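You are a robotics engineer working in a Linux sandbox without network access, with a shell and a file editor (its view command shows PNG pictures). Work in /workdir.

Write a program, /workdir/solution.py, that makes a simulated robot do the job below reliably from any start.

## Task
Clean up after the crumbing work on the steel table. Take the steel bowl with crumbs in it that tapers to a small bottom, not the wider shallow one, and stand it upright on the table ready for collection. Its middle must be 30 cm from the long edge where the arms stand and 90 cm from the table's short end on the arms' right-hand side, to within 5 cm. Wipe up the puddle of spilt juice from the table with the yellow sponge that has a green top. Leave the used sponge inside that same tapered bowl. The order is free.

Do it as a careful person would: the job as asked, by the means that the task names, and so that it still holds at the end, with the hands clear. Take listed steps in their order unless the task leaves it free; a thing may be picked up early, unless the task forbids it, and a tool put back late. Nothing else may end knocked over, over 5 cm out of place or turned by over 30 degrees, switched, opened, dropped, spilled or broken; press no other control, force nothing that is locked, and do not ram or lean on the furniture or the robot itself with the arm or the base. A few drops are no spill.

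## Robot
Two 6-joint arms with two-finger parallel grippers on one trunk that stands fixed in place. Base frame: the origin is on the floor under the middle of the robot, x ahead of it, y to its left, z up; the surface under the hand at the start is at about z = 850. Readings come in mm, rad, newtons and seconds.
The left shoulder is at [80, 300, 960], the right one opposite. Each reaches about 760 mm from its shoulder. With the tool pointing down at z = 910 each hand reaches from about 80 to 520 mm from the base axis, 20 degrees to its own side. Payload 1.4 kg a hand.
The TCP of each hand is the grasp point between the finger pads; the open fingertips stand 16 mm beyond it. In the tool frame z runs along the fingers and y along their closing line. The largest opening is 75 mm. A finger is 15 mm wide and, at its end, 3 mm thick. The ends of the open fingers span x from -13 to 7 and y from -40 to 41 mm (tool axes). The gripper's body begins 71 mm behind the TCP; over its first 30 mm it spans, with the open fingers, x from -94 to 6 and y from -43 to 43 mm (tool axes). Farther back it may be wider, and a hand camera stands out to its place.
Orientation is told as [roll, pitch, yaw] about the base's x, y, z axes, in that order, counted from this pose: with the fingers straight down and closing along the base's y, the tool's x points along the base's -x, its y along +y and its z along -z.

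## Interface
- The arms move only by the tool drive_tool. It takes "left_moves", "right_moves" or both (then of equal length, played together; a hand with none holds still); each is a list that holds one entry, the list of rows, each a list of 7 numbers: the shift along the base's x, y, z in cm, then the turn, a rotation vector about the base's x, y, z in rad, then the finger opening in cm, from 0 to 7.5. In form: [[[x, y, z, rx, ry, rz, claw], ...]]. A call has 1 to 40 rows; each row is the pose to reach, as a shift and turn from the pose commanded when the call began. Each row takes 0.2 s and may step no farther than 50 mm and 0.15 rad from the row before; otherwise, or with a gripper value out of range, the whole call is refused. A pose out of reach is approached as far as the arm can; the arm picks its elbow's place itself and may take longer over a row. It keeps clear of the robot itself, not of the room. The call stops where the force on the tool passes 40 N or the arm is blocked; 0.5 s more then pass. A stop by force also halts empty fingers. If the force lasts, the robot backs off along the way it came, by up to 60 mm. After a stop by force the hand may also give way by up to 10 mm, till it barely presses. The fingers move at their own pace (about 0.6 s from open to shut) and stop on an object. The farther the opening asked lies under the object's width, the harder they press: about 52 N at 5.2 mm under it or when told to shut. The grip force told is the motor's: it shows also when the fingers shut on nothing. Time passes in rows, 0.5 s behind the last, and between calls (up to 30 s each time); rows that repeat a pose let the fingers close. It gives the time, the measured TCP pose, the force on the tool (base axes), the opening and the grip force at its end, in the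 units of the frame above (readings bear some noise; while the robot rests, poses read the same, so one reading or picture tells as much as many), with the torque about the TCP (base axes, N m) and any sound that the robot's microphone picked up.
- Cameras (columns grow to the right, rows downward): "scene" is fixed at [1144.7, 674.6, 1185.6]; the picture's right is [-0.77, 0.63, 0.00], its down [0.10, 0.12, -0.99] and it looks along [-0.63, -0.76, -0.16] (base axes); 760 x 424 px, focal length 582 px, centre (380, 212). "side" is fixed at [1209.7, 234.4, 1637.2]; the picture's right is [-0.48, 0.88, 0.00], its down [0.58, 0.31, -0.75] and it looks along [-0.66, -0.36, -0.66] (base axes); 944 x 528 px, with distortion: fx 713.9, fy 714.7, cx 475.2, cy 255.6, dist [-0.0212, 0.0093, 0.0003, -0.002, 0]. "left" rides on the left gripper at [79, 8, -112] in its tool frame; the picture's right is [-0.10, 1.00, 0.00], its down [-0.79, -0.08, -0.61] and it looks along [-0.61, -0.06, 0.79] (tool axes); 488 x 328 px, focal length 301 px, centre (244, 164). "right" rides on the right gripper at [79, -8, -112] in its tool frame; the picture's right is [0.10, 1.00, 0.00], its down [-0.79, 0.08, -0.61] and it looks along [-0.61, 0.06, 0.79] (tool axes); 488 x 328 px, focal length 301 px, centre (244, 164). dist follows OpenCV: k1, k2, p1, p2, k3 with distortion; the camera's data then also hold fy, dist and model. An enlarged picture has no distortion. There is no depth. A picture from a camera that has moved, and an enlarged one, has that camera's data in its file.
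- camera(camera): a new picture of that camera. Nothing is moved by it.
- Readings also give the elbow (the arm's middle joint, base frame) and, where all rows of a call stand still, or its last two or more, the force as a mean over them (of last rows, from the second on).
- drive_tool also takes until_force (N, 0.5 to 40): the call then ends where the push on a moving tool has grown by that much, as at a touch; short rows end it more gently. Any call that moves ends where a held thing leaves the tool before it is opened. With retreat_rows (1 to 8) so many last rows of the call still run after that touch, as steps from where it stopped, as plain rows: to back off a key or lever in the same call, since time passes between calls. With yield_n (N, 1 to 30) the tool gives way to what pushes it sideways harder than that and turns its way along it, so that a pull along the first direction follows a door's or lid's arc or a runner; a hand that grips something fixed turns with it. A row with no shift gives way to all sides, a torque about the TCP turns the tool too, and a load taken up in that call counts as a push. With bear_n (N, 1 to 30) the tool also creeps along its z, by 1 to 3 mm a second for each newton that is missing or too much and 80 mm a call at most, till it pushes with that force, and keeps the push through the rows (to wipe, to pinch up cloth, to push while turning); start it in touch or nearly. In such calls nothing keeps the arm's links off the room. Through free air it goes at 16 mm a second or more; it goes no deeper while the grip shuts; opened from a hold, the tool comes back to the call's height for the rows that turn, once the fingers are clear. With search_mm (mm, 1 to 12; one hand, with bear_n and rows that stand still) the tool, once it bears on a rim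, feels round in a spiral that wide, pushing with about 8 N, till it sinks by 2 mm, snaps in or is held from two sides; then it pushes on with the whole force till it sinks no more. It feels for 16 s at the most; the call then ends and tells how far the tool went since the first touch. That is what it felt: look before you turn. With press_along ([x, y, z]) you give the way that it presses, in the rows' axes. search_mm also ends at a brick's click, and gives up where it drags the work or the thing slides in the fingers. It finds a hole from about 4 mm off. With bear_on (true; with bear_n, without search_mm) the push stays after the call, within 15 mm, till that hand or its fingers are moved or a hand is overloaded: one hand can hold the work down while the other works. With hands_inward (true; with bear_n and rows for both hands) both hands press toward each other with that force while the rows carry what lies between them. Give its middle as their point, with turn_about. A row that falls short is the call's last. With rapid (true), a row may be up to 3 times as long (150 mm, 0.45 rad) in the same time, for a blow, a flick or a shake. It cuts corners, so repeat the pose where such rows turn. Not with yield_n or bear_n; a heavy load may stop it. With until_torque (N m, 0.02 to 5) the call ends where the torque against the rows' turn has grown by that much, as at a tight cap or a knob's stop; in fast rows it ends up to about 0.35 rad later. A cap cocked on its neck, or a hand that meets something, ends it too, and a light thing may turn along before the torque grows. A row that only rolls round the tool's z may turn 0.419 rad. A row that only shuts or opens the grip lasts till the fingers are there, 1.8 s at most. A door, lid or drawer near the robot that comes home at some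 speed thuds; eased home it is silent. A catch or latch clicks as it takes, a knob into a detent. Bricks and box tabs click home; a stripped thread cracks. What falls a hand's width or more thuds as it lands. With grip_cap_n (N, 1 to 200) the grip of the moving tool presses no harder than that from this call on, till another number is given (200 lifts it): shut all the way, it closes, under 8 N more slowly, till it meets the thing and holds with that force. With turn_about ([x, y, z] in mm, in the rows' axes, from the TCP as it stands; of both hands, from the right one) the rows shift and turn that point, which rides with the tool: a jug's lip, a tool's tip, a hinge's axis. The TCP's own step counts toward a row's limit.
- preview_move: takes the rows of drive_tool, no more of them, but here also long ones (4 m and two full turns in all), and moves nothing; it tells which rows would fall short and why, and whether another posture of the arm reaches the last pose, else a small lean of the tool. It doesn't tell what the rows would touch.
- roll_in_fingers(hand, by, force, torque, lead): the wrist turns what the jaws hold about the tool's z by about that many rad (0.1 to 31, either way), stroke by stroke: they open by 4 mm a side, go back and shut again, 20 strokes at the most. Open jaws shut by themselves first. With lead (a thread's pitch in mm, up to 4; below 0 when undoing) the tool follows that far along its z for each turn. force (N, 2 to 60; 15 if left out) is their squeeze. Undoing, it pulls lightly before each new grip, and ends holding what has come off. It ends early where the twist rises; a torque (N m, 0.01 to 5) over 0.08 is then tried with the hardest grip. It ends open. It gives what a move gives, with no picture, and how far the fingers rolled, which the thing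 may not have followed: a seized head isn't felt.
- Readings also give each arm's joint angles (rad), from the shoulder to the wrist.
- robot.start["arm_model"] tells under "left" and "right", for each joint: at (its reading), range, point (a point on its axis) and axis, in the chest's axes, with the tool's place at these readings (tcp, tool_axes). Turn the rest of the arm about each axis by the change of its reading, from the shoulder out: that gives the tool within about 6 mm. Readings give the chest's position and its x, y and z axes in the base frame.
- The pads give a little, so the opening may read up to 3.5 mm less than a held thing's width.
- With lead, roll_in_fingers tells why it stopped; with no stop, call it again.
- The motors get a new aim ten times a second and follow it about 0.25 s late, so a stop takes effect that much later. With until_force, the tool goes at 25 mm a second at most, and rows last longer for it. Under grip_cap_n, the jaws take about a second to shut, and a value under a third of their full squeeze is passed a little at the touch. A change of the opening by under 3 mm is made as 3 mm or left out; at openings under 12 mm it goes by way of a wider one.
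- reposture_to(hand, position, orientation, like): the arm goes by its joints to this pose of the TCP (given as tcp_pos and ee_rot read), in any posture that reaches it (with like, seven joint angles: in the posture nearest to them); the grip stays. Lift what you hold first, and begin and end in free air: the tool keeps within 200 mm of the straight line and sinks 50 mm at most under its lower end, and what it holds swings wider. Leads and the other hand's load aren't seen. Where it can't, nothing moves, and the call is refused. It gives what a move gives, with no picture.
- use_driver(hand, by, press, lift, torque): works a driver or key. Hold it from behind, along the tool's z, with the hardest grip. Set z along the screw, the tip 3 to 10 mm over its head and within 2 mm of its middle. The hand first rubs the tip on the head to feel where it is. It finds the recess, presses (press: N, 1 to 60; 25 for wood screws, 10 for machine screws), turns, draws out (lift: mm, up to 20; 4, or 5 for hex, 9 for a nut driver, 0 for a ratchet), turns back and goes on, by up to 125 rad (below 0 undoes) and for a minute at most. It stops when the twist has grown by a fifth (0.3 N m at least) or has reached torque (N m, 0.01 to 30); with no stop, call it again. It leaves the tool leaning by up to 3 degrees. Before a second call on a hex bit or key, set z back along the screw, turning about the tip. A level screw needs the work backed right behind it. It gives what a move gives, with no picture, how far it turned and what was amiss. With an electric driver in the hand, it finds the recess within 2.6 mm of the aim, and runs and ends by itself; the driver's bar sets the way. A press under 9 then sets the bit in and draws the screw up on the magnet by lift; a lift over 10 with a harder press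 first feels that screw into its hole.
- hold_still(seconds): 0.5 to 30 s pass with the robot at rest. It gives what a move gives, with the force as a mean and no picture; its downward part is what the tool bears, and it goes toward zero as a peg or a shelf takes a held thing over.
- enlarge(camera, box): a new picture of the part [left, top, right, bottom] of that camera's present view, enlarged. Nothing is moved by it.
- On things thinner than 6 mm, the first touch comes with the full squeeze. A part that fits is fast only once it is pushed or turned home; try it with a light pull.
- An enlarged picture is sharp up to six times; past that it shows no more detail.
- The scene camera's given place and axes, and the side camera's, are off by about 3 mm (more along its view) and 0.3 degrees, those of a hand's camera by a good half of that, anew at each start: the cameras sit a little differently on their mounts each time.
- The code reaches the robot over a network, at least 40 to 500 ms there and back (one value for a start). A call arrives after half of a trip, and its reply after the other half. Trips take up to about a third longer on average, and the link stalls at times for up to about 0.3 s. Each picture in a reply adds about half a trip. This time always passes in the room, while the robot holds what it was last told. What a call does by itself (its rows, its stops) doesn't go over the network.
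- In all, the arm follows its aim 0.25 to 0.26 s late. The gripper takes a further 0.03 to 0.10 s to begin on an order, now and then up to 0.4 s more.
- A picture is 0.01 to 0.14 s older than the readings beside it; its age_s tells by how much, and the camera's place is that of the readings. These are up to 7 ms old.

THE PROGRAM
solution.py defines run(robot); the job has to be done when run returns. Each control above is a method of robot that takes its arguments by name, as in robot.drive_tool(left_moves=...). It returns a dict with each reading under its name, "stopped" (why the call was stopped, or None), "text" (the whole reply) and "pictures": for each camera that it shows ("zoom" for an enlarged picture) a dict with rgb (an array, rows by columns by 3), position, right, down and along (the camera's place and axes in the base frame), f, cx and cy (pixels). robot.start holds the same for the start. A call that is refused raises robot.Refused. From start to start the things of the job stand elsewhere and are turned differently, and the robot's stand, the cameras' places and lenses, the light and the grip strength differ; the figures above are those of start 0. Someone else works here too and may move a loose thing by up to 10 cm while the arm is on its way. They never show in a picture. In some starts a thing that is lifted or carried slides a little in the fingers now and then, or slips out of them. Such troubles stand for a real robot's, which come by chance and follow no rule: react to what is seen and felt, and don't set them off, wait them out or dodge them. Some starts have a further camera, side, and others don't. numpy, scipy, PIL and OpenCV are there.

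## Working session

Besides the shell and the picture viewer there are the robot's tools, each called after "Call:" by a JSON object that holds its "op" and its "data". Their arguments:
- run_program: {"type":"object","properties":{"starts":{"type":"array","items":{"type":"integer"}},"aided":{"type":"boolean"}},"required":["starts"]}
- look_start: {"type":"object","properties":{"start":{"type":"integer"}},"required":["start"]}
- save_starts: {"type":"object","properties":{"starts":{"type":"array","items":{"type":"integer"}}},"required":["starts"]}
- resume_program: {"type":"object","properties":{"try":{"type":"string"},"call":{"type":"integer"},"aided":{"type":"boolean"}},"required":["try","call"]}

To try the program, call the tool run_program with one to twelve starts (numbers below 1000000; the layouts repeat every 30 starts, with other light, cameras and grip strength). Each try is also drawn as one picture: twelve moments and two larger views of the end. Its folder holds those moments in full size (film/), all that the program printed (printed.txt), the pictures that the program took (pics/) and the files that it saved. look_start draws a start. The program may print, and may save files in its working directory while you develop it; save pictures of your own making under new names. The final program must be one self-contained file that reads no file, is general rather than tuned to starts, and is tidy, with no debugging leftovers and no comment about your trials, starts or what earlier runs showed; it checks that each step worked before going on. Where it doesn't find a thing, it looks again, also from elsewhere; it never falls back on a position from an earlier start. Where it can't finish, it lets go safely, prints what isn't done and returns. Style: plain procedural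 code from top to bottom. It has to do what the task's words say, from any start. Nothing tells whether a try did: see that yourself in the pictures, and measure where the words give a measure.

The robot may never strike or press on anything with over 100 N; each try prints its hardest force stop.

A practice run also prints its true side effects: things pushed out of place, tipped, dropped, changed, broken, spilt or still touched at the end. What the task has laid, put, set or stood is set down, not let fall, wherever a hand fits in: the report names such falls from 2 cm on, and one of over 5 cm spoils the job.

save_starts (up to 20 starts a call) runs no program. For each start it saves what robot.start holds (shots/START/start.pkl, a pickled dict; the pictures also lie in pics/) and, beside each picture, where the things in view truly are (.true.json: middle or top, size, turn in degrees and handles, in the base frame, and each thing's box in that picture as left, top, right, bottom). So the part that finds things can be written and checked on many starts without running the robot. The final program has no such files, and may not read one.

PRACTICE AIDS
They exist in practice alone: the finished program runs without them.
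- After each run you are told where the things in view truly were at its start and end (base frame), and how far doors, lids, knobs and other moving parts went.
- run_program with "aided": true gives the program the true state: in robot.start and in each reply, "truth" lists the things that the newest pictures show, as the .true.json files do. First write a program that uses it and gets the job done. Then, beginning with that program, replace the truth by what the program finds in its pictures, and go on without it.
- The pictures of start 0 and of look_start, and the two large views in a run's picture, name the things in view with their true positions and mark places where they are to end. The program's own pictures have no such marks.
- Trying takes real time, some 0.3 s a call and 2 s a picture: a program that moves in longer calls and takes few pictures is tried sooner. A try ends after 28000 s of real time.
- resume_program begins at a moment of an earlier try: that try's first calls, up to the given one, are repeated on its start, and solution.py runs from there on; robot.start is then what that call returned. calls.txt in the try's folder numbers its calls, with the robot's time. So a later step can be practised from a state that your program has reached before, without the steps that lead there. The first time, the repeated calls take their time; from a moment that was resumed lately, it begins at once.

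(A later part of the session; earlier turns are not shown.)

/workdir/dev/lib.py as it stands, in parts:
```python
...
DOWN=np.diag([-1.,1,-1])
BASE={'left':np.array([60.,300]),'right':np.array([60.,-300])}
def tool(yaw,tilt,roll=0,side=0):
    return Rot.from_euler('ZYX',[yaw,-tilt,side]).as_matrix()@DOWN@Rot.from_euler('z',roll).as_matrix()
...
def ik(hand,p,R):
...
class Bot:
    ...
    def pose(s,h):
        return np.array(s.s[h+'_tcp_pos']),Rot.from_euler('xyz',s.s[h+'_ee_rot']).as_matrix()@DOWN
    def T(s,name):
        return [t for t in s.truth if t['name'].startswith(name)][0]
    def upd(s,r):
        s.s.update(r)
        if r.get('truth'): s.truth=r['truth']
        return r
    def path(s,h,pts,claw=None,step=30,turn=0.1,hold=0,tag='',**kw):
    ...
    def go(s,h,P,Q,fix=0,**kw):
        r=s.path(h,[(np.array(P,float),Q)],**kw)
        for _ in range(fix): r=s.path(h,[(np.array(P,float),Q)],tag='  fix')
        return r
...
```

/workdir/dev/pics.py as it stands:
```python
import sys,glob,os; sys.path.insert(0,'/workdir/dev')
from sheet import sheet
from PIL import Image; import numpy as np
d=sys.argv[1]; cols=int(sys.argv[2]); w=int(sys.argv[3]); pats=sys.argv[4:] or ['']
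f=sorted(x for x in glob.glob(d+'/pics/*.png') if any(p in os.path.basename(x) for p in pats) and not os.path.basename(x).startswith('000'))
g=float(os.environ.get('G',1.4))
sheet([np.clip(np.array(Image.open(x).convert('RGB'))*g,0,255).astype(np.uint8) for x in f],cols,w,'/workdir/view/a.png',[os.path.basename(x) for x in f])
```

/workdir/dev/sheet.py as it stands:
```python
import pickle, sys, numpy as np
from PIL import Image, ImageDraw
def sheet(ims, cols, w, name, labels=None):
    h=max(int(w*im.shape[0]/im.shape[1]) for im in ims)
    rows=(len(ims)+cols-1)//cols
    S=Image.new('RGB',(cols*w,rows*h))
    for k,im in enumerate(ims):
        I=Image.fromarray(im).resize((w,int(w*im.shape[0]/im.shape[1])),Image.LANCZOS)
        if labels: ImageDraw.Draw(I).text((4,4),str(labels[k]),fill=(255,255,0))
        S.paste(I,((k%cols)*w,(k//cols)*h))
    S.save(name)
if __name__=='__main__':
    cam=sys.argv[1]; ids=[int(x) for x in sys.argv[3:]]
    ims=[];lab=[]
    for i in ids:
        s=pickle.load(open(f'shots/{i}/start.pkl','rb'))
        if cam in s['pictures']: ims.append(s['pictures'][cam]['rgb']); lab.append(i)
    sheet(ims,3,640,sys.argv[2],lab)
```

Call:
{"op": "resume_program", "data": {"try": "003_start1", "call": 35, "aided": true}}

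```text
start 1: the program ran to its end; ended at 88 s after 27 calls; force stops 0; side effects: sponge is still touched; picture: runs/004_start1/film.png
truly, at the start (base frame, mm): tapered steel bowl middle [684.0, -226.0, 880.0], turned -3.0 degrees; steel table top [930.0, 50.0, 850.0], turned -90.0 degrees; sponge middle [421.0, 57.0, 866.0]; large shallow steel bowl middle [641.0, -630.0, 875.0], turned -90.0 degrees; wiping rag middle [400.0, -720.0, 855.0], its own corners [[365.0, -792.0, 852.0], [336.0, -774.0, 851.0], [331.0, -749.0, 860.0], [409.0, -797.0, 851.0]], 30% lying open
truly, at the end (base frame, mm): tapered steel bowl middle [637.0, 91.0, 880.0], turned 21.0 degrees; steel table top [930.0, 50.0, 850.0], turned -90.0 degrees; sponge middle [579.0, -191.0, 883.0]; large shallow steel bowl middle [641.0, -630.0, 875.0], turned -90.0 degrees
view right t 54.7 pos [356.4   7.4 972.7] err [-3.  -1.8  6.7] [ 0.5  0.  -0.2] F [3.3, 4.4, 1.8] w 75.1 0.0 None []
pre right t 57.1 pos [391.5  33.8 929.2] err [ 0.5  0.1 -6.8] [-1.2  1.3 -0. ] F [4.2, 4.9, 1.9] w 75.1 0.0 None []
  fix right t 58.4 pos [391.2  33.1 936. ] err [ 0.2 -0.6  0. ] [ 0.1 -0.3  0.2] F [2.6, 2.2, 0.7] w 75.1 0.0 None []
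in right t 61.1 pos [414.   54.5 891.8] err [-0.7  2.4 15.8] [ 1.5 -1.6  0.3] F [-1.4, -0.3, 3.2] w 75.1 0.2 None []
  fix right t 62.2 pos [414.6  54.8 874. ] err [-0.1  2.7 -2. ] [ 0.1  0.1 -0. ] F [-3.3, -3.8, 2.9] w 75.1 0.1 None []
grip right t 65.7 pos [414.6  54.6 873.9] err [ 0.  -0.2 -0.1] [-0.  -0.   0.3] F [-1.8, -1.7, 0.8] w 45.1 0.1 None []
{'name': 'sponge', 'centre': [433.0, 60.0, 883.0], 'corners': [[480.0, 72.0, 863.0], [464.0, 99.0, 902.0], [385.0, 48.0, 901.0], [402.0, 22.0, 864.0]], 'top_z': 915.0}
lift right t 69.0 pos [411.6  48.  897.4] err [ -3.1  -4.1 -18.6] [-1.7  1.7  0. ] F [-1.9, -1.4, -4.1] w 45.1 0.1 None []
{'name': 'sponge', 'centre': [433.0, 60.0, 883.0], 'corners': [[480.0, 72.0, 863.0], [464.0, 98.0, 902.0], [385.0, 48.0, 901.0], [402.0, 22.0, 864.0]], 'top_z': 915.0}
over right t 72.3 pos [485.3 -64.5 909.9] err [1.1 0.6 3.9] [-0.5 -0.   0.2] F [5.5, 3.9, 0.3] w 45.1 0.1 None []
low right t 74.7 pos [487.5 -62.6 893.6] err [ 3.3  2.5 13.6] [ 0.8 -1.7 -0.3] F [-0.4, 0.9, 5.0] w 45.1 0.1 None []
{'name': 'sponge', 'centre': [515.0, -45.0, 883.0], 'corners': [[559.0, -23.0, 902.0], [536.0, 0.0, 865.0], [470.0, -66.0, 864.0], [494.0, -89.0, 900.0]], 'top_z': 916.0}
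bear right t 78.2 pos [487.8 -62.3 872.7] err [  0.3   0.3 -20.9] [-0.   0.1 -0.1] F [0.2, 0.3, 5.8] w 44.8 0.1 None []
{'name': 'sponge', 'centre': [516.0, -46.0, 883.0], 'corners': [[561.0, -25.0, 902.0], [538.0, -2.0, 865.0], [471.0, -66.0, 864.0], [494.0, -90.0, 900.0]], 'top_z': 916.0}
wipe right t 83.4 pos [ 543.  -203.1  873.9] err [-1.3 30.1  1.2] [ 5.1 -1.1  3.3] F [-8.0, 4.2, 4.8] w 44.6 0.1 None []
{'name': 'sponge', 'centre': [574.0, -173.0, 884.0], 'corners': [[615.0, -144.0, 901.0], [584.0, -124.0, 868.0], [534.0, -202.0, 867.0], [564.0, -222.0, 899.0]], 'top_z': 918.0}
up right t 86.7 pos [ 540.7 -236.9  905.1] err [ -2.3 -33.8 -28.8] [-5.3  2.6 -3.2] F [2.2, 0.1, -2.5] w 45.1 0.2 None []
{'name': 'sponge', 'centre': [579.0, -191.0, 883.0], 'corners': [[615.0, -158.0, 901.0], [583.0, -142.0, 867.0], [542.0, -225.0, 866.0], [574.0, -241.0, 900.0]], 'top_z': 917.0}
```

```bash
cd /workdir; python3 dev/pics.py runs/004_start1 4 480
```

```text
(no output)
```

View /workdir/view/a.png

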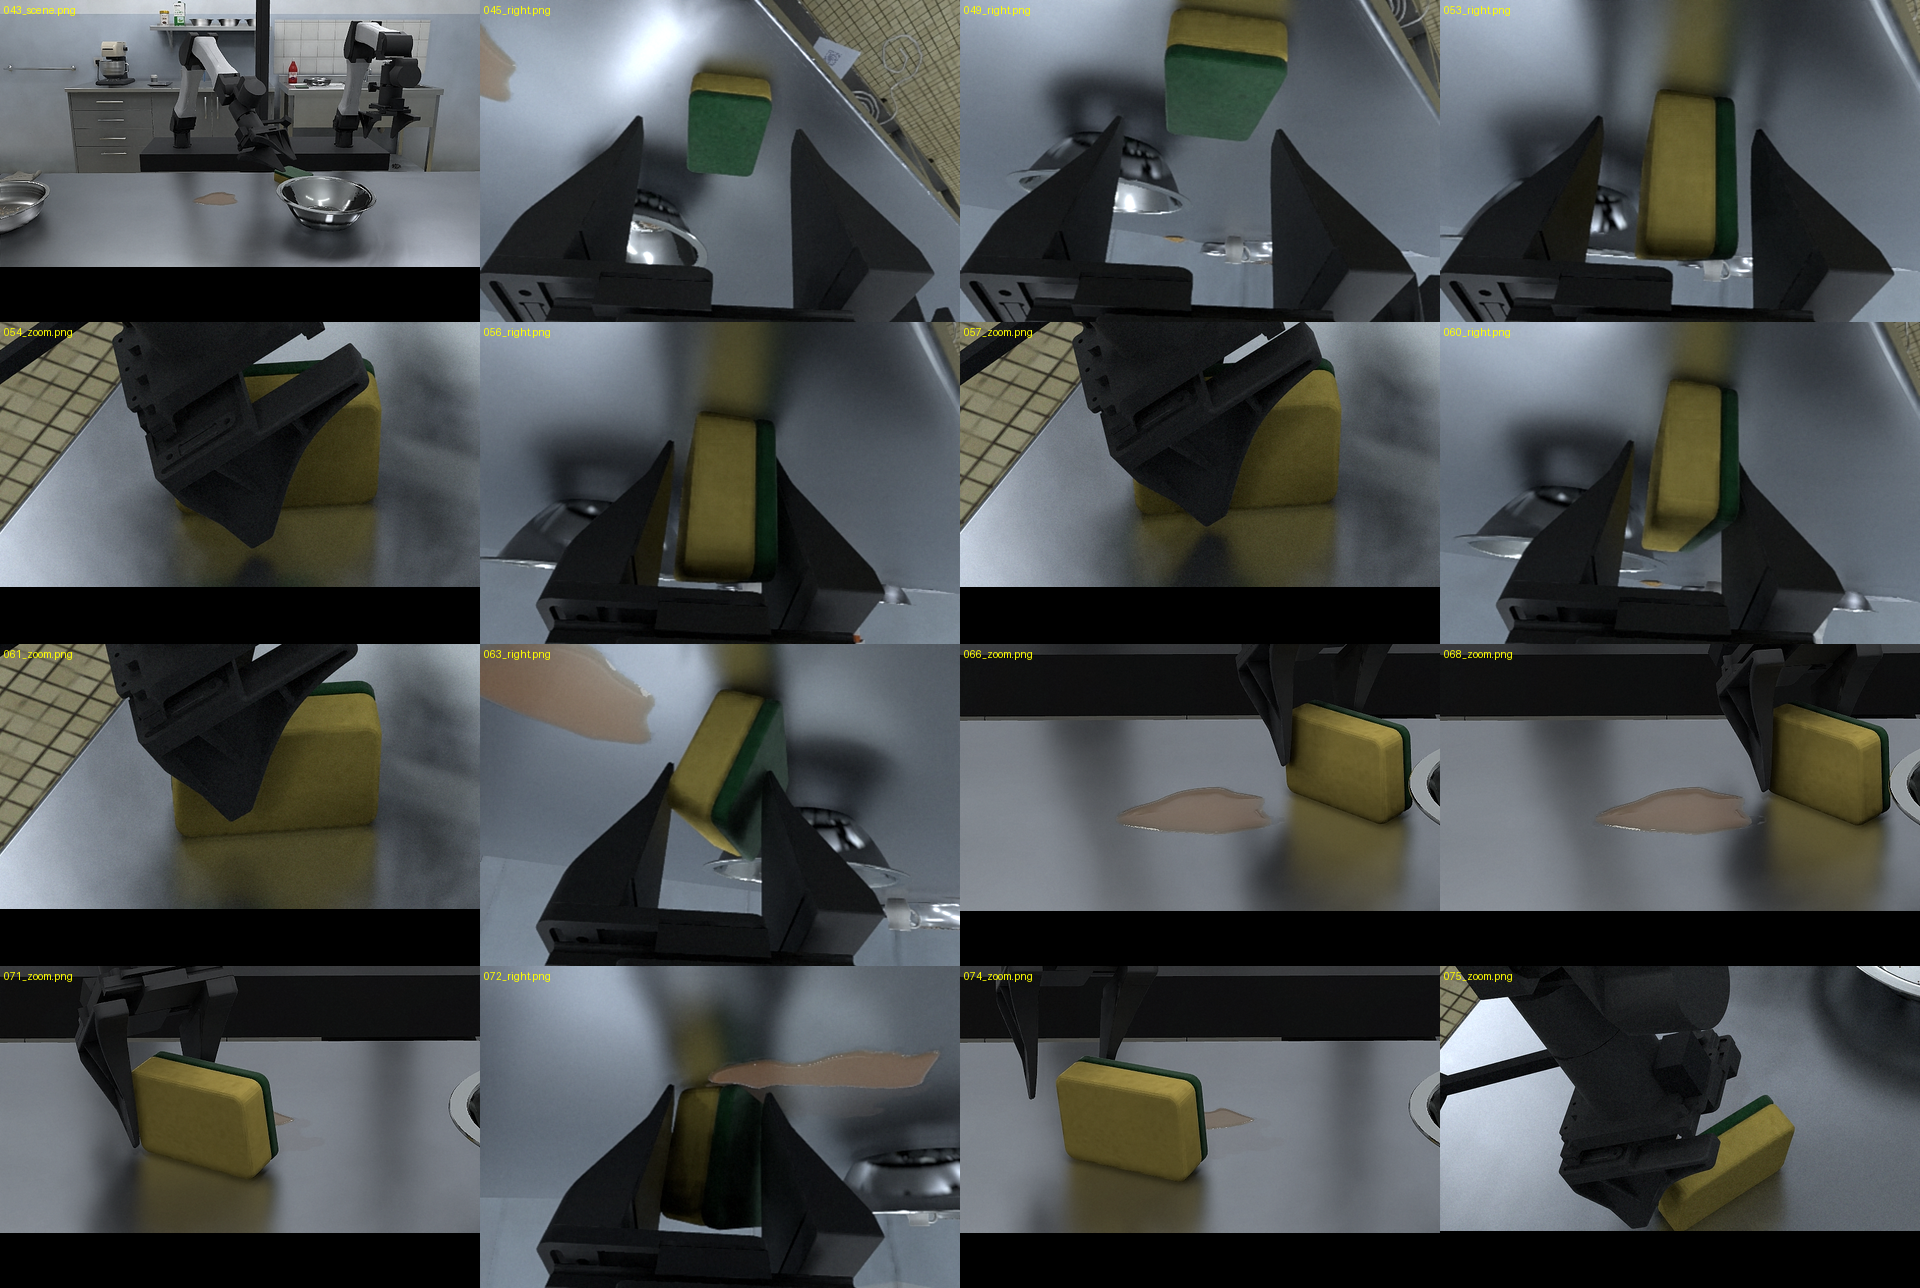

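```bash
cd /workdir; cat >> dev/lib.py <<'E'
def fk(hand,q):
    az,q2,q4,q5,side,roll=q
    up=np.pi/2-q2; fore=up-q4+0.2402; phi=np.pi-q2-q4-q5
    r=20+264*np.cos(up)+252.2*np.cos(fore)+73.7*np.sin(phi); z=960+264*np.sin(up)+252.2*np.sin(fore)-73.7*np.cos(phi)
    R=tool(az,phi,roll,side)
    return np.array([BASE[hand][0]+r*np.cos(az),BASE[hand][1]+r*np.sin(az),z])+R@np.array([44.5,0,166.5]),R
E
cat > solution.py <<'E'
import sys; sys.path.insert(0,'/workdir/dev')
from lib import *
def run(robot):
    b=Bot(robot); h='right'; rng=np.random.default_rng(0); D=[]
    p,R=b.pose(h); b.go(h,p+[0,0,90],tool(0,0.3))
    P=np.array([440.,-100,960]); Q=tool(0.5,0.55)
    r=b.upd(robot.reposture_to(hand=h,position=P.tolist(),orientation=Rot.from_matrix(Q@DOWN.T).as_euler('xyz').tolist())); print(r['text'])
    D.append((P,Q,dict(b.s)))
    q0=ik(h,P,Q)[0]
    def cmd(P2,Q2,n=None):
        nonlocal P,Q
        w=Rot.from_matrix(Q2@Q.T).as_rotvec(); n=n or int(max(2,np.linalg.norm(P2-P)/15,np.linalg.norm(w)/0.05))
        rows=[[*((P2-P)*k/n/10),*(w*k/n),7.5] for k in range(1,n+1)]
        r=b.upd(robot.drive_tool(right_moves=[rows])); P,Q=P2,Q2; D.append((P,Q,dict(b.s)))
        assert not r['stopped'] and 'reach' not in r['text'],r['text']
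    for j in range(6):
        for d in (0.06,0.0,-0.06,-0.04,-0.02,0):
            q=q0.copy(); q[j]+=d; cmd(*fk(h,q))
    for k in range(30):
        cmd(np.array([440.,-100,960])+rng.uniform(-1,1,3)*[50,50,25],tool(0.5+rng.uniform(-.2,.2),0.55+rng.uniform(-.1,.1),0,rng.uniform(-.1,.1)))
        if k%6==0: b.upd(robot.hold_still(seconds=2)); D.append((P,Q,dict(b.s)))
    pickle.dump(D,open('D.pkl','wb'))
E
```

```text
(no output)
```

Call:
{"op": "run_program", "data": {"starts": [1,2,3]}}

```text
start 1: the program ran to its end; ended at 122 s after 73 calls; force stops 0; side effects: sponge was laid on the spill, not wiped over it; picture: runs/005_start1/film.png
truly, at the start (base frame, mm): tapered steel bowl middle [684.0, -226.0, 880.0], turned -3.0 degrees; steel table top [930.0, 50.0, 850.0], turned -90.0 degrees; sponge middle [421.0, 57.0, 866.0]; large shallow steel bowl middle [641.0, -630.0, 875.0], turned -90.0 degrees; wiping rag middle [400.0, -720.0, 855.0], its own corners [[365.0, -792.0, 852.0], [336.0, -774.0, 851.0], [331.0, -749.0, 860.0], [409.0, -797.0, 851.0]], 30% lying open
truly, at the end (base frame, mm): tapered steel bowl middle [684.0, -226.0, 880.0], turned -3.0 degrees; steel table top [930.0, 50.0, 850.0], turned -90.0 degrees; sponge middle [421.0, 57.0, 866.0]
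 right t 1.4 pos [ 398.2 -300.1  971.5] err [-0.2  0.3 -2.7] [0.3 0.4 0.2] F [1.1, 0.1, -0.1] w 75.1 0.1 None []
time: 2.9
left_tcp_pos: [396.8, 301.4, 885.7]
left_ee_rot: [-0.009, 0.0, 0.003]
left_contact_force: [1.0, 0.9, -0.8]
left_moment: [-0.01, 0.02, 0.0]
left_width: 75.1
left_gripper_force: 0.1
left_joint angles: [-0.007, 0.466, 0.0, 1.627, 1.049, 1.562, -0.005]
left_elbow: [197.9, 301.1, 1196.0]
right_tcp_pos: [436.9, -101.0, 960.6]
right_ee_rot: [0.002, -0.548, 0.49]
right_contact_force: [-6.7, -3.6, -2.1]
right_moment: [0.0, 0.04, -0.02]
right_width: 75.1
right_gripper_force: 0.1
right_joint angles: [0.483, 0.26, 0.0, 1.656, 0.677, 1.566, -0.005]
right_elbow: [137.9, -259.0, 1214.9]
chest position: [0.2, 0.1, 960.2]
chest axes: [[1.0, 0.0, 0.0], [0.0, 1.0, 0.0], [0.0, 0.0, 1.0]]

start 2: the program ran to its end; ended at 114 s after 73 calls; force stops 0; side effects: sponge was laid on the spill, not wiped over it; picture: runs/005_start2/film.png
truly, at the start (base frame, mm): tapered steel bowl middle [673.0, -166.0, 880.0], turned 79.0 degrees; steel table top [930.0, 100.0, 850.0], turned -90.0 degrees; sponge middle [425.0, 31.0, 866.0]; wiping rag middle [400.0, -670.0, 855.0], its own corners [[365.0, -742.0, 852.0], [336.0, -724.0, 851.0], [331.0, -699.0, 860.0], [409.0, -747.0, 851.0]], 30% lying open; large shallow steel bowl middle [641.0, -580.0, 875.0], turned -90.0 degrees
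truly, at the end (base frame, mm): tapered steel bowl middle [673.0, -166.0, 880.0], turned 79.0 degrees; steel table top [930.0, 100.0, 850.0], turned -90.0 degrees; sponge middle [425.0, 31.0, 866.0]
 right t 1.3 pos [ 398.8 -300.2  971.5] err [ 1.1  0.2 -2.9] [0.2 0.7 0.2] F [6.8, -0.7, 2.4] w 75.0 0.1 None []
time: 2.6
left_tcp_pos: [397.2, 297.3, 885.0]
left_ee_rot: [-0.007, -0.002, -0.009]
left_contact_force: [1.3, -0.3, -0.2]
left_moment: [-0.02, -0.03, 0.03]
left_width: 75.0
left_gripper_force: 0.2
left_joint angles: [0.005, 0.466, 0.0, 1.628, 1.047, 1.564, -0.003]
left_elbow: [199.1, 299.1, 1196.0]
right_tcp_pos: [437.7, -101.0, 962.3]
right_ee_rot: [0.005, -0.55, 0.491]
right_contact_force: [-2.5, 0.2, -1.6]
right_moment: [0.01, 0.07, -0.01]
right_width: 75.0
right_gripper_force: 0.0
right_joint angles: [0.482, 0.262, 0.0, 1.649, 0.682, 1.56, -0.009]
right_elbow: [138.1, -258.9, 1214.9]
chest position: [-0.1, 0.0, 960.1]
chest axes: [[1.0, 0.0, 0.0], [0.0, 1.0, 0.0], [0.0, 0.0, 1.0]]

start 3: the program ran to its end; ended at 96 s after 73 calls; force stops 0; side effects: sponge was laid on the spill, not wiped over it; picture: runs/005_start3/film.png
truly, at the start (base frame, mm): tapered steel bowl middle [655.0, -176.0, 880.0], turned 102.0 degrees; steel table top [930.0, 100.0, 850.0], turned -90.0 degrees; sponge middle [405.0, 25.0, 866.0]; wiping rag middle [400.0, -670.0, 855.0], its own corners [[365.0, -742.0, 852.0], [336.0, -724.0, 851.0], [331.0, -699.0, 860.0], [409.0, -747.0, 851.0]], 30% lying open; large shallow steel bowl middle [641.0, -580.0, 875.0], turned -90.0 degrees
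truly, at the end (base frame, mm): tapered steel bowl middle [655.0, -176.0, 880.0], turned 102.0 degrees; steel table top [930.0, 100.0, 850.0], turned -90.0 degrees; sponge middle [405.0, 25.0, 866.0]
 right t 1.2 pos [ 399.3 -300.6  973. ] err [ 1.8 -0.5 -1.6] [ 0.2  0.3 -0.2] F [2.5, -0.3, 0.0] w 74.9 0.1 None []
time: 2.3
left_tcp_pos: [397.5, 303.4, 885.9]
left_ee_rot: [0.007, -0.003, 0.002]
left_contact_force: [0.5, 0.8, -0.5]
left_moment: [-0.02, -0.02, -0.02]
left_width: 74.9
left_gripper_force: 0.1
left_joint angles: [-0.007, 0.464, 0.0, 1.627, 1.047, 1.578, -0.003]
left_elbow: [198.0, 301.0, 1196.0]
right_tcp_pos: [438.4, -100.9, 961.6]
right_ee_rot: [0.002, -0.552, 0.494]
right_contact_force: [-3.9, -1.8, -0.1]
right_moment: [0.0, 0.03, 0.0]
right_width: 74.9
right_gripper_force: 0.0
right_joint angles: [0.483, 0.262, 0.0, 1.651, 0.675, 1.564, -0.009]
right_elbow: [137.9, -259.0, 1215.0]
chest position: [-0.3, -0.2, 960.1]
chest axes: [[1.0, 0.0, 0.0], [0.0, 1.0, 0.0], [0.0, 0.0, 1.0]]
```

```bash
cd /workdir; cat > dev/fr.py <<'E'
import sys; sys.path.insert(0,'dev')
from lib import *
np.set_printoptions(precision=1,suppress=True,linewidth=200)
h='right'
def jac(q):
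    p,R=fk(h,q); J=[]
    for j in range(6):
        d=q.copy(); d[j]+=1e-5; p2,R2=fk(h,d); J.append(np.r_[(p2-p)/1000,Rot.from_matrix(R2@R.T).as_rotvec()]/1e-5)
    return np.array(J).T
for st in (1,2,3):
    D=pickle.load(open(f'runs/005_start{st}/D.pkl','rb')); prev=None; E=[];Tq=[];dq=[]
    for k,(P,Q,s) in enumerate(D):
        p=np.array(s[h+'_tcp_pos']); R=Rot.from_euler('xyz',s[h+'_ee_rot']).as_matrix()@DOWN
        qc=ik(h,P,Q)[0]; q=ik(h,p,R)[0]; tau=jac(q).T@np.r_[s[h+'_contact_force'],s[h+'_moment']]
        d=qc-prev if prev is not None else qc*0
        if st==1 and k<50: print(k,'dcmd',d*1000,'err',(q-qc)*1000,'pos',p-P,'tau*10',tau*10)
        prev=qc;E.append(q-qc);Tq.append(tau);dq.append(d)
    E=np.array(E)*1000;Tq=np.array(Tq);dq=np.array(dq)
    for j in range(6):
        up=dq[:,j]>0.045; dn=dq[:,j]<-0.045
        print(st,j,'up %.1f+-%.1f dn %.1f+-%.1f'%(E[up,j].mean(),E[up,j].std(),E[dn,j].mean(),E[dn,j].std()),'corr %.2f'%np.corrcoef(E[:,j],Tq[:,j])[0,1],np.polyfit(Tq[:,j],E[:,j],1))
E
python3 dev/fr.py
```

```text
0 dcmd [ 0.  0.  0.  0.  0. -0.] err [  1.9 -10.8  10.8   2.   -4.2  10.1] pos [-3.1 -1.   0.6] tau*10 [-0.4  8.8 26.8 19.5 -0.   0.3]
1 dcmd [60.  0.  0. -0. -0. -0.] err [-4.9 -6.8  3.9  0.9 -2.6  4.4] pos [ 0.2 -2.6  1.4] tau*10 [-3.2  2.9  7.8  5.5 -1.1  0.4]
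2 dcmd [-60.   0.   0.   0.   0.  -0.] err [ 2.3 -8.2  5.2  1.  -0.6  1.1] pos [-1.8  0.1  1.5] tau*10 [ 1.4  3.4 10.8  8.   0.3  0.8]
3 dcmd [-60.   0.   0.   0.   0.   0.] err [ 4.7 -8.8  5.6  1.2 -2.8  1.4] pos [-2.2  0.7  1.6] tau*10 [ 1.9 -1.6  0.3  1.4  0.8 -0.1]
4 dcmd [20.  0.  0.  0.  0. -0.] err [-3.3 -9.   6.3  0.7 -3.4  2.3] pos [-0.8 -2.4  1.5] tau*10 [-2.2  0.7  5.8  5.3 -0.6  0.1]
5 dcmd [20.  0.  0.  0.  0.  0.] err [-2.2 -8.6  6.  -2.4 -0.9  1.6] pos [-0.4 -1.4  1.7] tau*10 [ 1.  -0.1  4.8  4.5  0.2  0.1]
6 dcmd [20.  0.  0.  0. -0. -0.] err [-6.3 -7.3  5.6 -0.4 -0.8  1.4] pos [ 0.1 -3.1  1.1] tau*10 [-1.4  3.4  8.4  6.1 -0.8  0.2]
7 dcmd [ 0. 60. -0.  0.  0. -0.] err [ -3.9 -12.2   4.3  -3.    0.2   1.5] pos [ 0.6 -1.5  3.9] tau*10 [-1.9 -5.2  5.1  7.5 -0.6 -0.2]
8 dcmd [  0. -60.   0.  -0.  -0.   0.] err [-2.2 14.5  1.5  2.  -3.7  2.2] pos [-0.1 -1.7 -6.6] tau*10 [-1.9 12.3 11.3  3.1 -0.5  0.1]
9 dcmd [  0. -60.  -0.   0.   0.   0.] err [-5.6 10.9 -2.8  5.   3.3 -3.3] pos [ 0.8 -1.9 -4. ] tau*10 [ 0.1 -0.1 -6.8 -6.  -0.2  0.1]
10 dcmd [ 0. 20.  0. -0. -0.  0.] err [-2.7 -7.8 -3.2  3.   0.8 -2.6] pos [ 0.5 -1.   4. ] tau*10 [-1.3  1.7  1.7  0.9 -0.4 -0.1]
11 dcmd [-0. 20.  0. -0.  0. -0.] err [-2.2 -8.3 -1.8  2.1  1.1 -0.7] pos [ 0.3 -0.8  3.8] tau*10 [ 2.1  4.4 15.3 11.2  0.7  0.2]
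12 dcmd [ 0. 20.  0. -0. -0.  0.] err [-1.9 -9.3 -1.2  2.5  0.6 -0.7] pos [ 0.1 -0.8  4. ] tau*10 [ 4.8  2.3 11.1  8.5  1.9  0. ]
13 dcmd [ 0.  0. 60.  0.  0. -0.] err [-0.6 -7.4 -6.4  4.9  2.  -1.8] pos [0.6 0.4 4.6] tau*10 [-3.1  6.6 19.6 13.5 -0.8 -0.8]
14 dcmd [  0.  -0. -60.  -0.  -0.   0.] err [-1.1 -4.8  4.9 -0.1  1.1 -1.8] pos [-0.9 -0.9  0.3] tau*10 [ 0.3 11.3 23.3 14.9  0.1  0.1]
15 dcmd [  0.  -0. -60.   0.   0.   0.] err [-3.7 -5.6  8.2 -1.5  2.6 -3.3] pos [-0.9 -2.  -0.4] tau*10 [-3.4 13.1 28.1 18.2 -1.1 -0.4]
16 dcmd [-0.  0. 20. -0. -0.  0.] err [-0.9 -6.3 -5.4 -2.3 -1.  -2.7] pos [1.8 0.2 4.8] tau*10 [ -6.1  -7.1 -10.9  -6.3  -2.4  -1.2]
17 dcmd [ 0.  0. 20. -0. -0. -0.] err [-1.4 -4.3 -8.3 -0.4  1.9 -3.4] pos [2.1 0.6 4.7] tau*10 [ -0.9  -9.6 -17.3 -10.6   0.   -0.5]
18 dcmd [ 0.  0. 20.  0. -0.  0.] err [-0.9 -3.1 -6.1 -2.8 -0.8 -1.5] pos [2.2 0.5 3.6] tau*10 [ 2.9 -3.6 -6.4 -3.8  0.9  0. ]
19 dcmd [ 0.  0. -0. 60.  0. -0.] err [-2.7 -2.9 -4.1 -1.9  2.1 -2. ] pos [ 1.8 -0.1  2.6] tau*10 [-0.2 -3.2 -5.1 -2.8 -0.2  0.4]
20 dcmd [  0.   0.   0. -60.  -0.   0.] err [-0.6 -2.8 -5.2  8.  -1.1 -1.4] pos [-0.2 -0.7  2.2] tau*10 [-1.3  6.3 11.   6.4 -0.4  0.1]
21 dcmd [  0.   0.  -0. -60.   0.   0.] err [-0.4 -2.4 -3.  11.4 -1.3 -2.3] pos [-1.4 -1.3  0.9] tau*10 [-3.9  2.3 13.7 11.6 -1.7 -0.9]
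22 dcmd [ 0. -0.  0. 20. -0.  0.] err [-1.  -2.3  1.2 -7.9  1.  -2.9] pos [1.5 0.3 1.3] tau*10 [-3.4 -0.2  2.5  1.7 -1.3 -0.8]
23 dcmd [-0.  0.  0. 20.  0. -0.] err [ -0.6  -4.    7.6 -14.7  -2.7  -1. ] pos [ 1.6 -0.   0.4] tau*10 [ -2.3  -8.2 -20.2 -13.8  -1.   -0.3]
24 dcmd [ 0. -0.  0. 20. -0.  0.] err [ -0.9  -2.    5.5 -10.4   1.1  -1.6] pos [ 1.   0.2 -0.1] tau*10 [ 0.1  8.5 19.9 13.  -0.5 -0.5]
25 dcmd [ 0.  0.  0.  0. 60.  0.] err [ 0.6 -2.6  5.  -4.6 -8.8 -0.3] pos [ 0.4 -1.2 -0.3] tau*10 [-6.9  1.1 -2.9 -3.2 -3.  -1.4]
26 dcmd [  0.   0.   0.   0. -60.  -0.] err [-2.3 -0.7 -1.2  1.  10.7 -1.1] pos [-0.3  0.7  0.6] tau*10 [3.3 2.3 9.7 7.1 1.7 0.9]
27 dcmd [  0.   0.   0.  -0. -60.  -0.] err [-3.3 -1.2 -0.5 -0.2 11.2 -2. ] pos [-0.   0.4  0.6] tau*10 [ 0.4 -3.1 -5.5 -3.1  0.9  0.5]
28 dcmd [ 0.  0.  0.  0. 20.  0.] err [ 1.6 -1.8  0.4 -1.3 -3.7 -0.4] pos [0.2 0.1 0.7] tau*10 [  0.5  -6.3 -13.7  -8.3   0.5   0. ]
29 dcmd [-0.  0. -0.  0. 20. -0.] err [ 0.8 -0.9 -1.4  0.8 -8.9 -0.2] pos [ 0.7 -0.9  0.8] tau*10 [-2.   0.2  1.8  1.2 -1.1 -0.3]
30 dcmd [ 0. -0.  0. -0. 20. -0.] err [-0.2 -0.3 -1.6  1.7 -9.4 -1. ] pos [ 0.8 -1.5  0.5] tau*10 [ 1.   4.2  7.6  4.4 -0.1  0.1]
31 dcmd [ 0.  0.  0.  0.  0. 60.] err [-0.5 -1.2 -0.8  1.2 -2.2 -5.8] pos [ 0.3 -0.8  0.7] tau*10 [-4.1  1.2  1.   0.2 -1.9 -1. ]
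32 dcmd [  0.   0.   0.   0.  -0. -60.] err [ 0.4 -1.8  1.5 -1.7 -1.9  8. ] pos [-0.1  0.2  0.4] tau*10 [-0.9 -3.7  0.8  2.7 -0.2  0.5]
33 dcmd [  0.   0.   0.   0.   0. -60.] err [ 1.3 -0.7 -2.2  1.1 -2.2 10. ] pos [-0.   0.7  1. ] tau*10 [-2.1  6.5 10.4  5.6 -0.6  0.7]
34 dcmd [ 0.  0.  0.  0.  0. 20.] err [ 0.9 -1.3  0.1  2.5 -2.4 -1.9] pos [-0.5 -0.4  0.3] tau*10 [-1.1  6.5 13.   7.9 -0.4 -0.5]
35 dcmd [ 0.  0.  0.  0. -0. 20.] err [ 0.5 -0.6 -1.9  2.3  0.5 -6.8] pos [-0.  -0.   0.7] tau*10 [-2.1  3.5  6.7  4.1 -1.3 -0.8]
36 dcmd [-0.  0.  0.  0.  0. 20.] err [ 0.4 -1.4 -1.1 -0.5  0.  -6.4] pos [0.4 0.1 1. ] tau*10 [ -1.9  -6.5 -18.5 -12.6  -1.1  -1.2]
37 dcmd [ -78.4  -29.8  156.7 -194.    17.1   94.7] err [  2.1  18.1 -13.3  13.7  -0.2  -9.2] pos [ 0.   0.5 -4.2] tau*10 [  4.7  -8.3 -16.7  -9.8   1.3   0.9]
38 dcmd [0. 0. 0. 0. 0. 0.] err [  1.7  17.6 -12.7  13.5  -1.1  -7.9] pos [ 0.   0.2 -4.2] tau*10 [  0.6  -1.1 -11.8  -9.1  -0.4  -0.4]
39 dcmd [ 133.    48.8 -162.3  110.6  -46.5 -191.6] err [-5.2 -7.5  9.8 -9.5 11.3  6.3] pos [-0.3 -0.3  0.6] tau*10 [-4.5  5.7 18.  12.4 -1.3  0.1]
40 dcmd [-190.   -30.5    2.2   25.8   42.    93.1] err [ 2.9 10.   7.2 -3.6 -5.5 -7.4] pos [-0.8 -0.3 -6.4] tau*10 [ 4.1 11.  18.5 10.4  0.5 -0.1]
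41 dcmd [ 151.5  -80.2  224.4 -104.6  -74.5  143. ] err [-3.3 10.9 -6.   7.4  7.4  0.6] pos [-0.2 -0.2 -2.9] tau*10 [-0.4 -1.2 -9.7 -6.7 -0.  -0.8]
42 dcmd [ -97.7   93.  -312.   241.7  241.7 -370.2] err [  3.7 -12.9  15.2 -14.7  -7.3   7.8] pos [-0.8  0.4  1.3] tau*10 [ 3.9  2.4 11.6  9.1  0.8  1.5]
43 dcmd [  38.8   48.   101.6 -144.5 -148.4  119.5] err [-6.7 -9.1 -4.7  5.7  9.4 -7.8] pos [ 0.9 -1.5  4.9] tau*10 [-1.8 -7.5 -5.4 -0.5 -0.4 -0.8]
44 dcmd [ 153.6   12.5 -174.   161.8 -156.1  254.1] err [-4.5 -6.8 -0.3 -0.7  7.1 -4.4] pos [ 0.6 -0.8  3. ] tau*10 [ 1.3 10.6 21.7 14.2  0.9 -0.7]
45 dcmd [0. 0. 0. 0. 0. 0.] err [-3.9 -7.   0.7 -2.5  6.6 -3.9] pos [ 0.6 -0.5  2.9] tau*10 [-3.   5.8 15.  10.8 -0.7 -1.3]
46 dcmd [-184.3    3.8   78.7   -5.1  256.  -346.7] err [  2.  -10.8  -4.8  -8.8  -4.1   9.1] pos [2.7 1.8 6.6] tau*10 [ 3.1 -6.7 -8.8 -4.5  1.3  0.8]
47 dcmd [ 270.4 -171.8  182.3 -118.3 -391.   455.5] err [-5.  12.4 -6.7  1.3  8.5 -6.6] pos [ 1.7  0.1 -2.9] tau*10 [ -5.    0.5 -10.8  -9.9  -1.1  -0. ]
48 dcmd [-233.8   30.2   -7.2   58.6  243.9 -388.3] err [ 0.1 -6.5  5.3 -2.2 -2.2 -1. ] pos [-0.6 -0.7  0.9] tau*10 [3.7 1.  5.  4.1 0.9 0.6]
49 dcmd [-43.1  43.   19.3 -61.1 103.9  38.3] err [  4.3  -9.3 -11.5  11.8  -7.2  -5.1] pos [0.4 0.5 6.4] tau*10 [ -1.   -8.6 -13.1  -6.2  -0.7  -0.6]
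1 0 up -4.4+-1.8 dn 2.9+-1.6 corr 0.44 [ 4.7 -0.6]
1 1 up -10.4+-2.3 dn 13.0+-2.2 corr -0.18 [-2.5 -1.7]
1 2 up -5.9+-3.7 dn 9.2+-5.2 corr 0.61 [ 2.7 -0.2]
1 3 up -8.2+-4.8 dn 8.3+-3.5 corr -0.11 [-0.8 -0.6]
1 4 up -6.1+-2.7 dn 9.5+-2.5 corr 0.14 [ 7.3 -0.2]
1 5 up -7.3+-3.0 dn 6.4+-3.3 corr 0.62 [43.8 -0.5]
2 0 up -3.1+-1.8 dn 3.0+-1.8 corr 0.28 [2.8 0. ]
2 1 up -9.4+-4.2 dn 11.1+-3.0 corr -0.16 [-1.8 -2.1]
2 2 up -5.7+-5.9 dn 6.3+-5.7 corr 0.51 [ 2.4 -1.5]
2 3 up -6.4+-3.1 dn 10.8+-7.0 corr -0.03 [-0.2  0.6]
2 4 up -5.6+-2.1 dn 6.2+-3.3 corr -0.02 [-0.7 -0.9]
2 5 up -5.4+-3.0 dn 6.1+-2.2 corr 0.63 [49.7  0. ]
3 0 up -4.5+-1.1 dn 2.9+-1.5 corr 0.60 [ 5.7 -0.4]
3 1 up -9.5+-2.7 dn 12.1+-2.7 corr -0.07 [-1.  -2.7]
3 2 up -6.2+-4.1 dn 9.7+-4.0 corr 0.64 [ 3.2 -0.3]
3 3 up -7.8+-4.5 dn 6.2+-3.3 corr -0.23 [-1.4 -0.4]
3 4 up -4.7+-2.5 dn 8.1+-2.9 corr -0.12 [-5.5 -0.6]
3 5 up -4.9+-1.9 dn 6.8+-1.6 corr 0.59 [35.3  0.6]
```

```bash
cd /workdir; mkdir -p src; cat > src/a_motion.py <<'E'
import cv2
import numpy as np
from scipy import ndimage, optimize
from scipy.spatial.transform import Rotation

TABLE_Z = 850.0
UP = np.array([0.0, 0.0, 1.0])
TOOL_DOWN = np.diag([-1.0, 1.0, -1.0])
ARM_BASE = {"left": np.array([60.0, 300.0]), "right": np.array([60.0, -300.0])}
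SHOULDER_OUT, SHOULDER_Z = 20.0, 960.0
UPPER_ARM, FOREARM, WRIST_LINK, ELBOW_BEND = 264.0, 252.2, 73.7, 0.2402
WRIST_TO_TCP = np.array([44.5, 0.0, 166.5])
JOINT_LOW = np.array([-2.4, -1.0, 0.55, -1.48, -1.4, -2.0])
JOINT_HIGH = np.array([2.4, 1.9, 2.75, 1.5, 1.4, 2.0])
JOINT_LAG = np.array([0.0035, 0.0105, 0.007, 0.0075, 0.0065, 0.006])
OPEN = 75.0

arms = {}


def turn(vector):
    return Rotation.from_rotvec(vector).as_matrix()


def turn_between(start, end):
    return Rotation.from_matrix(end @ start.T).as_rotvec()


def heading(yaw):
    return np.array([np.cos(yaw), np.sin(yaw), 0.0])


def bearing(hand, point):
    x, y = point[:2] - ARM_BASE[hand]
    return np.arctan2(y, x)


def tool_axes(yaw, lean, roll=0.0, side=0.0):
    """Axes of a tool whose fingers lean from straight down towards the heading yaw."""
    return Rotation.from_euler("ZYX", [yaw, -lean, side]).as_matrix() @ TOOL_DOWN @ turn([0, 0, roll])


def joints_of(hand, position, axes):
    """The six joint angles for a tool pose; an arm that is too short comes out stretched."""
    wrist = position - axes @ WRIST_TO_TCP
    yaw = bearing(hand, wrist)
    fingers = turn([0, 0, -yaw]) @ axes[:, 2]
    side, lean = np.arcsin(np.clip(fingers[1], -1, 1)), np.arctan2(fingers[0], -fingers[2])
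    rest = tool_axes(yaw, lean, 0, side).T @ axes
    out = np.linalg.norm(wrist[:2] - ARM_BASE[hand]) - SHOULDER_OUT - WRIST_LINK * np.sin(lean)
    up = wrist[2] - SHOULDER_Z + WRIST_LINK * np.cos(lean)
    fold = np.arccos(np.clip((out**2 + up**2 - UPPER_ARM**2 - FOREARM**2) / (2 * UPPER_ARM * FOREARM), -1, 1))
    shoulder = np.arctan2(out, up) - np.arctan2(FOREARM * np.sin(fold), UPPER_ARM + FOREARM * np.cos(fold))
    elbow = fold + ELBOW_BEND
    return np.array([yaw, shoulder, elbow, np.pi - shoulder - elbow - lean, side, np.arctan2(rest[1, 0], rest[0, 0])])


def pose_of(hand, joints):
    yaw, shoulder, elbow, pitch, side, roll = joints
    fore, lean = shoulder + elbow - ELBOW_BEND, np.pi - shoulder - elbow - pitch
    out = SHOULDER_OUT + UPPER_ARM * np.sin(shoulder) + FOREARM * np.sin(fore) + WRIST_LINK * np.sin(lean)
    up = SHOULDER_Z + UPPER_ARM * np.cos(shoulder) + FOREARM * np.cos(fore) - WRIST_LINK * np.cos(lean)
    axes = tool_axes(yaw, lean, roll, side)
    return np.append(ARM_BASE[hand], up) + out * heading(yaw) + axes @ WRIST_TO_TCP, axes


def reaches(hand, position, axes):
    joints = joints_of(hand, position, axes)
    return bool(np.all(joints > JOINT_LOW) and np.all(joints < JOINT_HIGH))


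def note(reply):
    """Keep the readings of a reply."""
    for hand, arm in arms.items():
        if hand + "_tcp_pos" in reply:
            arm["position"] = np.array(reply[hand + "_tcp_pos"], float)
            arm["axes"] = Rotation.from_euler("xyz", reply[hand + "_ee_rot"]).as_matrix() @ TOOL_DOWN
            arm["width"] = reply[hand + "_width"]
            arm["squeeze"] = reply[hand + "_gripper_force"]
            arm["angles"] = list(reply[hand + "_joint angles"])
    return reply


def send(robot, hand, aims, **options):
    """Command the poses one row each; False if the robot ended the move early."""
    arm = arms[hand]
    poses = [arm["aim"]]
    for position, axes in aims:
        last_position, last_axes = poses[-1]
        swing = turn_between(last_axes, axes)
        steps = int(max(np.linalg.norm(position - last_position) / 48, np.linalg.norm(swing) / 0.145)) + 1
        poses += [(last_position + (position - last_position) * k / steps, turn(swing * k / steps) @ last_axes)
                  for k in range(1, steps + 1)]
    for first in range(1, len(poses), 40):
        origin, origin_axes = poses[first - 1]
        part = poses[first:first + 40]
        rows = [[*((p - origin) / 10).tolist(), *turn_between(origin_axes, a).tolist(), arm["claw"] / 10] for p, a in part]
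        reply = note(robot.drive_tool(**{hand + "_moves": [rows]}, **options))
        arm["aim"] = part[-1]
        if reply["stopped"] or "out of reach" in reply["text"]:
            arm["aim"], arm["aim known"] = (arm["position"], arm["axes"]), False
            return False
    return True


def move(robot, hand, *poses, pace=35.0, offset=(0, 0, 0)):
    """Take the tool through the poses on straight lines, aiming each joint ahead by its friction lag."""
    start = arms[hand]["position"]
    previous = begin = joints_of(hand, start, arms[hand]["axes"])
    push, aims = np.zeros(6), []
    for position, axes in poses:
        end = joints_of(hand, position, axes)
        steps = int(max(np.linalg.norm(position - start) / pace, np.abs(end - begin).max() / 0.11)) + 2
        for k in range(1, steps + 1):
            share = k / steps - 0.6 * np.sin(2 * np.pi * k / steps) / (2 * np.pi)
            joints = begin + share * (end - begin)
            on_line = (start + share * (position - start), pose_of(hand, joints)[1])
            if reaches(hand, *on_line):
                joints = joints_of(hand, *on_line)
            push = np.clip(push + (joints - previous) / 0.003, -1, 1)
            aim, aim_axes = pose_of(hand, joints + push * JOINT_LAG)
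            aims.append((aim + offset, aim_axes))
            previous = joints
        start, begin = position, end
    return send(robot, hand, aims)


def settle(robot, hand, position, axes, within=1.5, pace=35.0):
    """Move to a pose and correct what the readings show to be left over."""
    offset = np.zeros(3)
    for _ in range(4):
        if not move(robot, hand, (position, axes), pace=pace, offset=offset):
            return False
        miss = position - arms[hand]["position"]
        if np.linalg.norm(miss) < within:
            break
        offset += 0.7 * miss
    return True


def set_claw(robot, hand, opening, **options):
    arms[hand]["claw"] = opening
    return send(robot, hand, [arms[hand]["aim"]] * 3, **options)


def find_aim(robot, hand):
    """Make the commanded pose known again by naming it outright; the hand is in free air."""
    arm = arms[hand]
    position, axes = pose_of(hand, np.clip(joints_of(hand, arm["position"], arm["axes"]), JOINT_LOW, JOINT_HIGH))
    try:
        note(robot.reposture_to(hand=hand, position=position.tolist(), like=arm["angles"],
                                orientation=Rotation.from_matrix(axes @ TOOL_DOWN).as_euler("xyz").tolist()))
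        arm["aim"], arm["aim known"] = (position, axes), True
    except robot.Refused:
        pass


def wake(robot):
    for hand in ARM_BASE:
        arms[hand] = {"claw": OPEN, "aim known": False}
    note(robot.start if "left_tcp_pos" in robot.start else robot.hold_still(seconds=0.5))
    for arm in arms.values():
        arm["aim"] = (arm["position"], arm["axes"])
E
cat > dev/spy.py <<'E'

# ---- development wrapper ----
import pickle as _pk, time as _tm
LOG=[]; TAG=['']; TRUTH={}
class Spy:
    def __init__(s,r,hide=False):
        s._r=r; s.Refused=r.Refused; s.start=dict(r.start); s.last=dict(r.start)
        if hide: s.start['pictures']={k:v for k,v in r.start['pictures'].items() if k!='side'}
        LOG.append(('start',dict(r.start))); s._t(r.start)
    def _t(s,r):
        for t in r.get('truth') or []: TRUTH[t['name']]=t
    def __getattr__(s,n):
        f=getattr(s._r,n)
        def g(**k):
            r=f(**k); s.last.update(r); s._t(r)
            if r.get('pictures'): LOG.append((TAG[0],dict(s.last,truth=list(TRUTH.values()),call=(n,k))))
            extra=[l for l in r['text'].split('\n') if not l.startswith(('left_','right_','chest','time','taken')) and 'joints allow' not in l and 'f, cx' not in l]
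            if r['stopped'] or extra: print('   !',n,r.get('time'),r['stopped'],extra)
            return r
        return g
def savelog():
    for t,s in LOG:
        for p in s['pictures'].values():
            for k in [k for k in p if k not in ('rgb','position','right','down','along','f','cx','cy','fy','dist','age_s')]: del p[k]
    _pk.dump(LOG,open('log.pkl','wb'))
E
cat > dev/collect.py <<'E'
def proj(p,X):
    d=np.array(X,float)-p['position']; z=d@p['along']
    return np.array([p['cx']+p['f']*(d@p['right'])/z,p['cy']+p['f']*(d@p['down'])/z])
def run(robot):
    robot=Spy(robot)
    try: job(robot)
    finally: savelog()
def job(robot):
    np.set_printoptions(precision=1,suppress=True)
    wake(robot)
    def pic(c,tag): TAG[0]=tag; robot.camera(camera=c)
    def zoom(X,mm,tag):
        TAG[0]=tag; p=robot.start['pictures']['scene']; u,v=proj(p,X); w=mm*p['f']/((np.array(X)-p['position'])@p['along']); H,W=p['rgb'].shape[:2]
        robot.enlarge(camera='scene',box=[int(max(0,u-w)),int(max(0,v-w*.56)),int(min(W,u+w)),int(min(H,v+w*.56))])
    def go(h,P,R,tag,**k):
        P=np.array(P,float); ok=reaches(h,P,R); move(robot,h,(P,R),**k); print(tag,ok,arms[h]['position']-P,np.degrees(turn_between(R,arms[h]['axes'])))
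    for h,y in (('left',300),('right',-300)):
        go(h,arms[h]['position']+[-10,0,80],TOOL_DOWN,'up'); find_aim(robot,h); go(h,[290,y,990],TOOL_DOWN,'park'); pic(h,'park')
    pic('scene','scene')
    B=np.array(TRUTH['tapered steel bowl']['centre']); S=TRUTH['sponge']
    zoom(B+[0,0,15],140,'zbowl'); zoom(S['centre'],110,'zsponge')
    h='right'; base=np.append(ARM_BASE[h],0)
    a=np.radians(-58); go(h,base+430*heading(a)+1000*UP,tool_axes(a,np.radians(22)),'corner1'); pic(h,'corner1')
    go(h,[300,-680,980],tool_axes(np.radians(-25),np.radians(25)),'corner2'); pic(h,'corner2')
    a=bearing(h,B); go(h,B-215*heading(a)+150*UP,tool_axes(a,0.42),'bview'); pic(h,'bview'); pic('scene','scene2')
    B=np.array(TRUTH['tapered steel bowl']['centre']); a=bearing(h,B)
    R=tool_axes(a,np.radians(48),np.pi/2); G=B+21*UP-87*heading(a)+12*R[:,0]
    go(h,G-70*R[:,2],R,'bpre'); pic(h,'bpre')
    go(h,[380,-200,1000],tool_axes(0.3,0.3),'back')
    S=TRUTH['sponge']; c=np.array(S['corners'])[:,:2]; e=max((c[1]-c[0],c[2]-c[1]),key=np.linalg.norm); y0=np.arctan2(e[1],e[0]); C=np.array(S['centre'])
    done=False
    for lean in (35,20,50,5):
        for h in ('right','left'):
            for yaw in sorted((y0,y0+np.pi),key=lambda y:-np.cos(y-bearing(h,C))):
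                R=tool_axes(yaw,np.radians(lean)); G=C+8*UP-8*heading(yaw)
                if not done and reaches(h,G,R) and reaches(h,G+45*UP,R) and reaches(h,G+70*UP-30*heading(yaw),R):
                    done=True; print('sponge',h,lean,np.degrees(yaw))
                    if h=='left': go('right',[290,-300,990],TOOL_DOWN,'park')
                    go(h,G+70*UP-30*heading(yaw),R,'sview'); pic(h,'sview')
                    go(h,G+40*UP,R,'spre',pace=12); pic(h,'spre')
E
cat src/a_motion.py dev/spy.py dev/collect.py > solution.py
```

```text
(no output)
```

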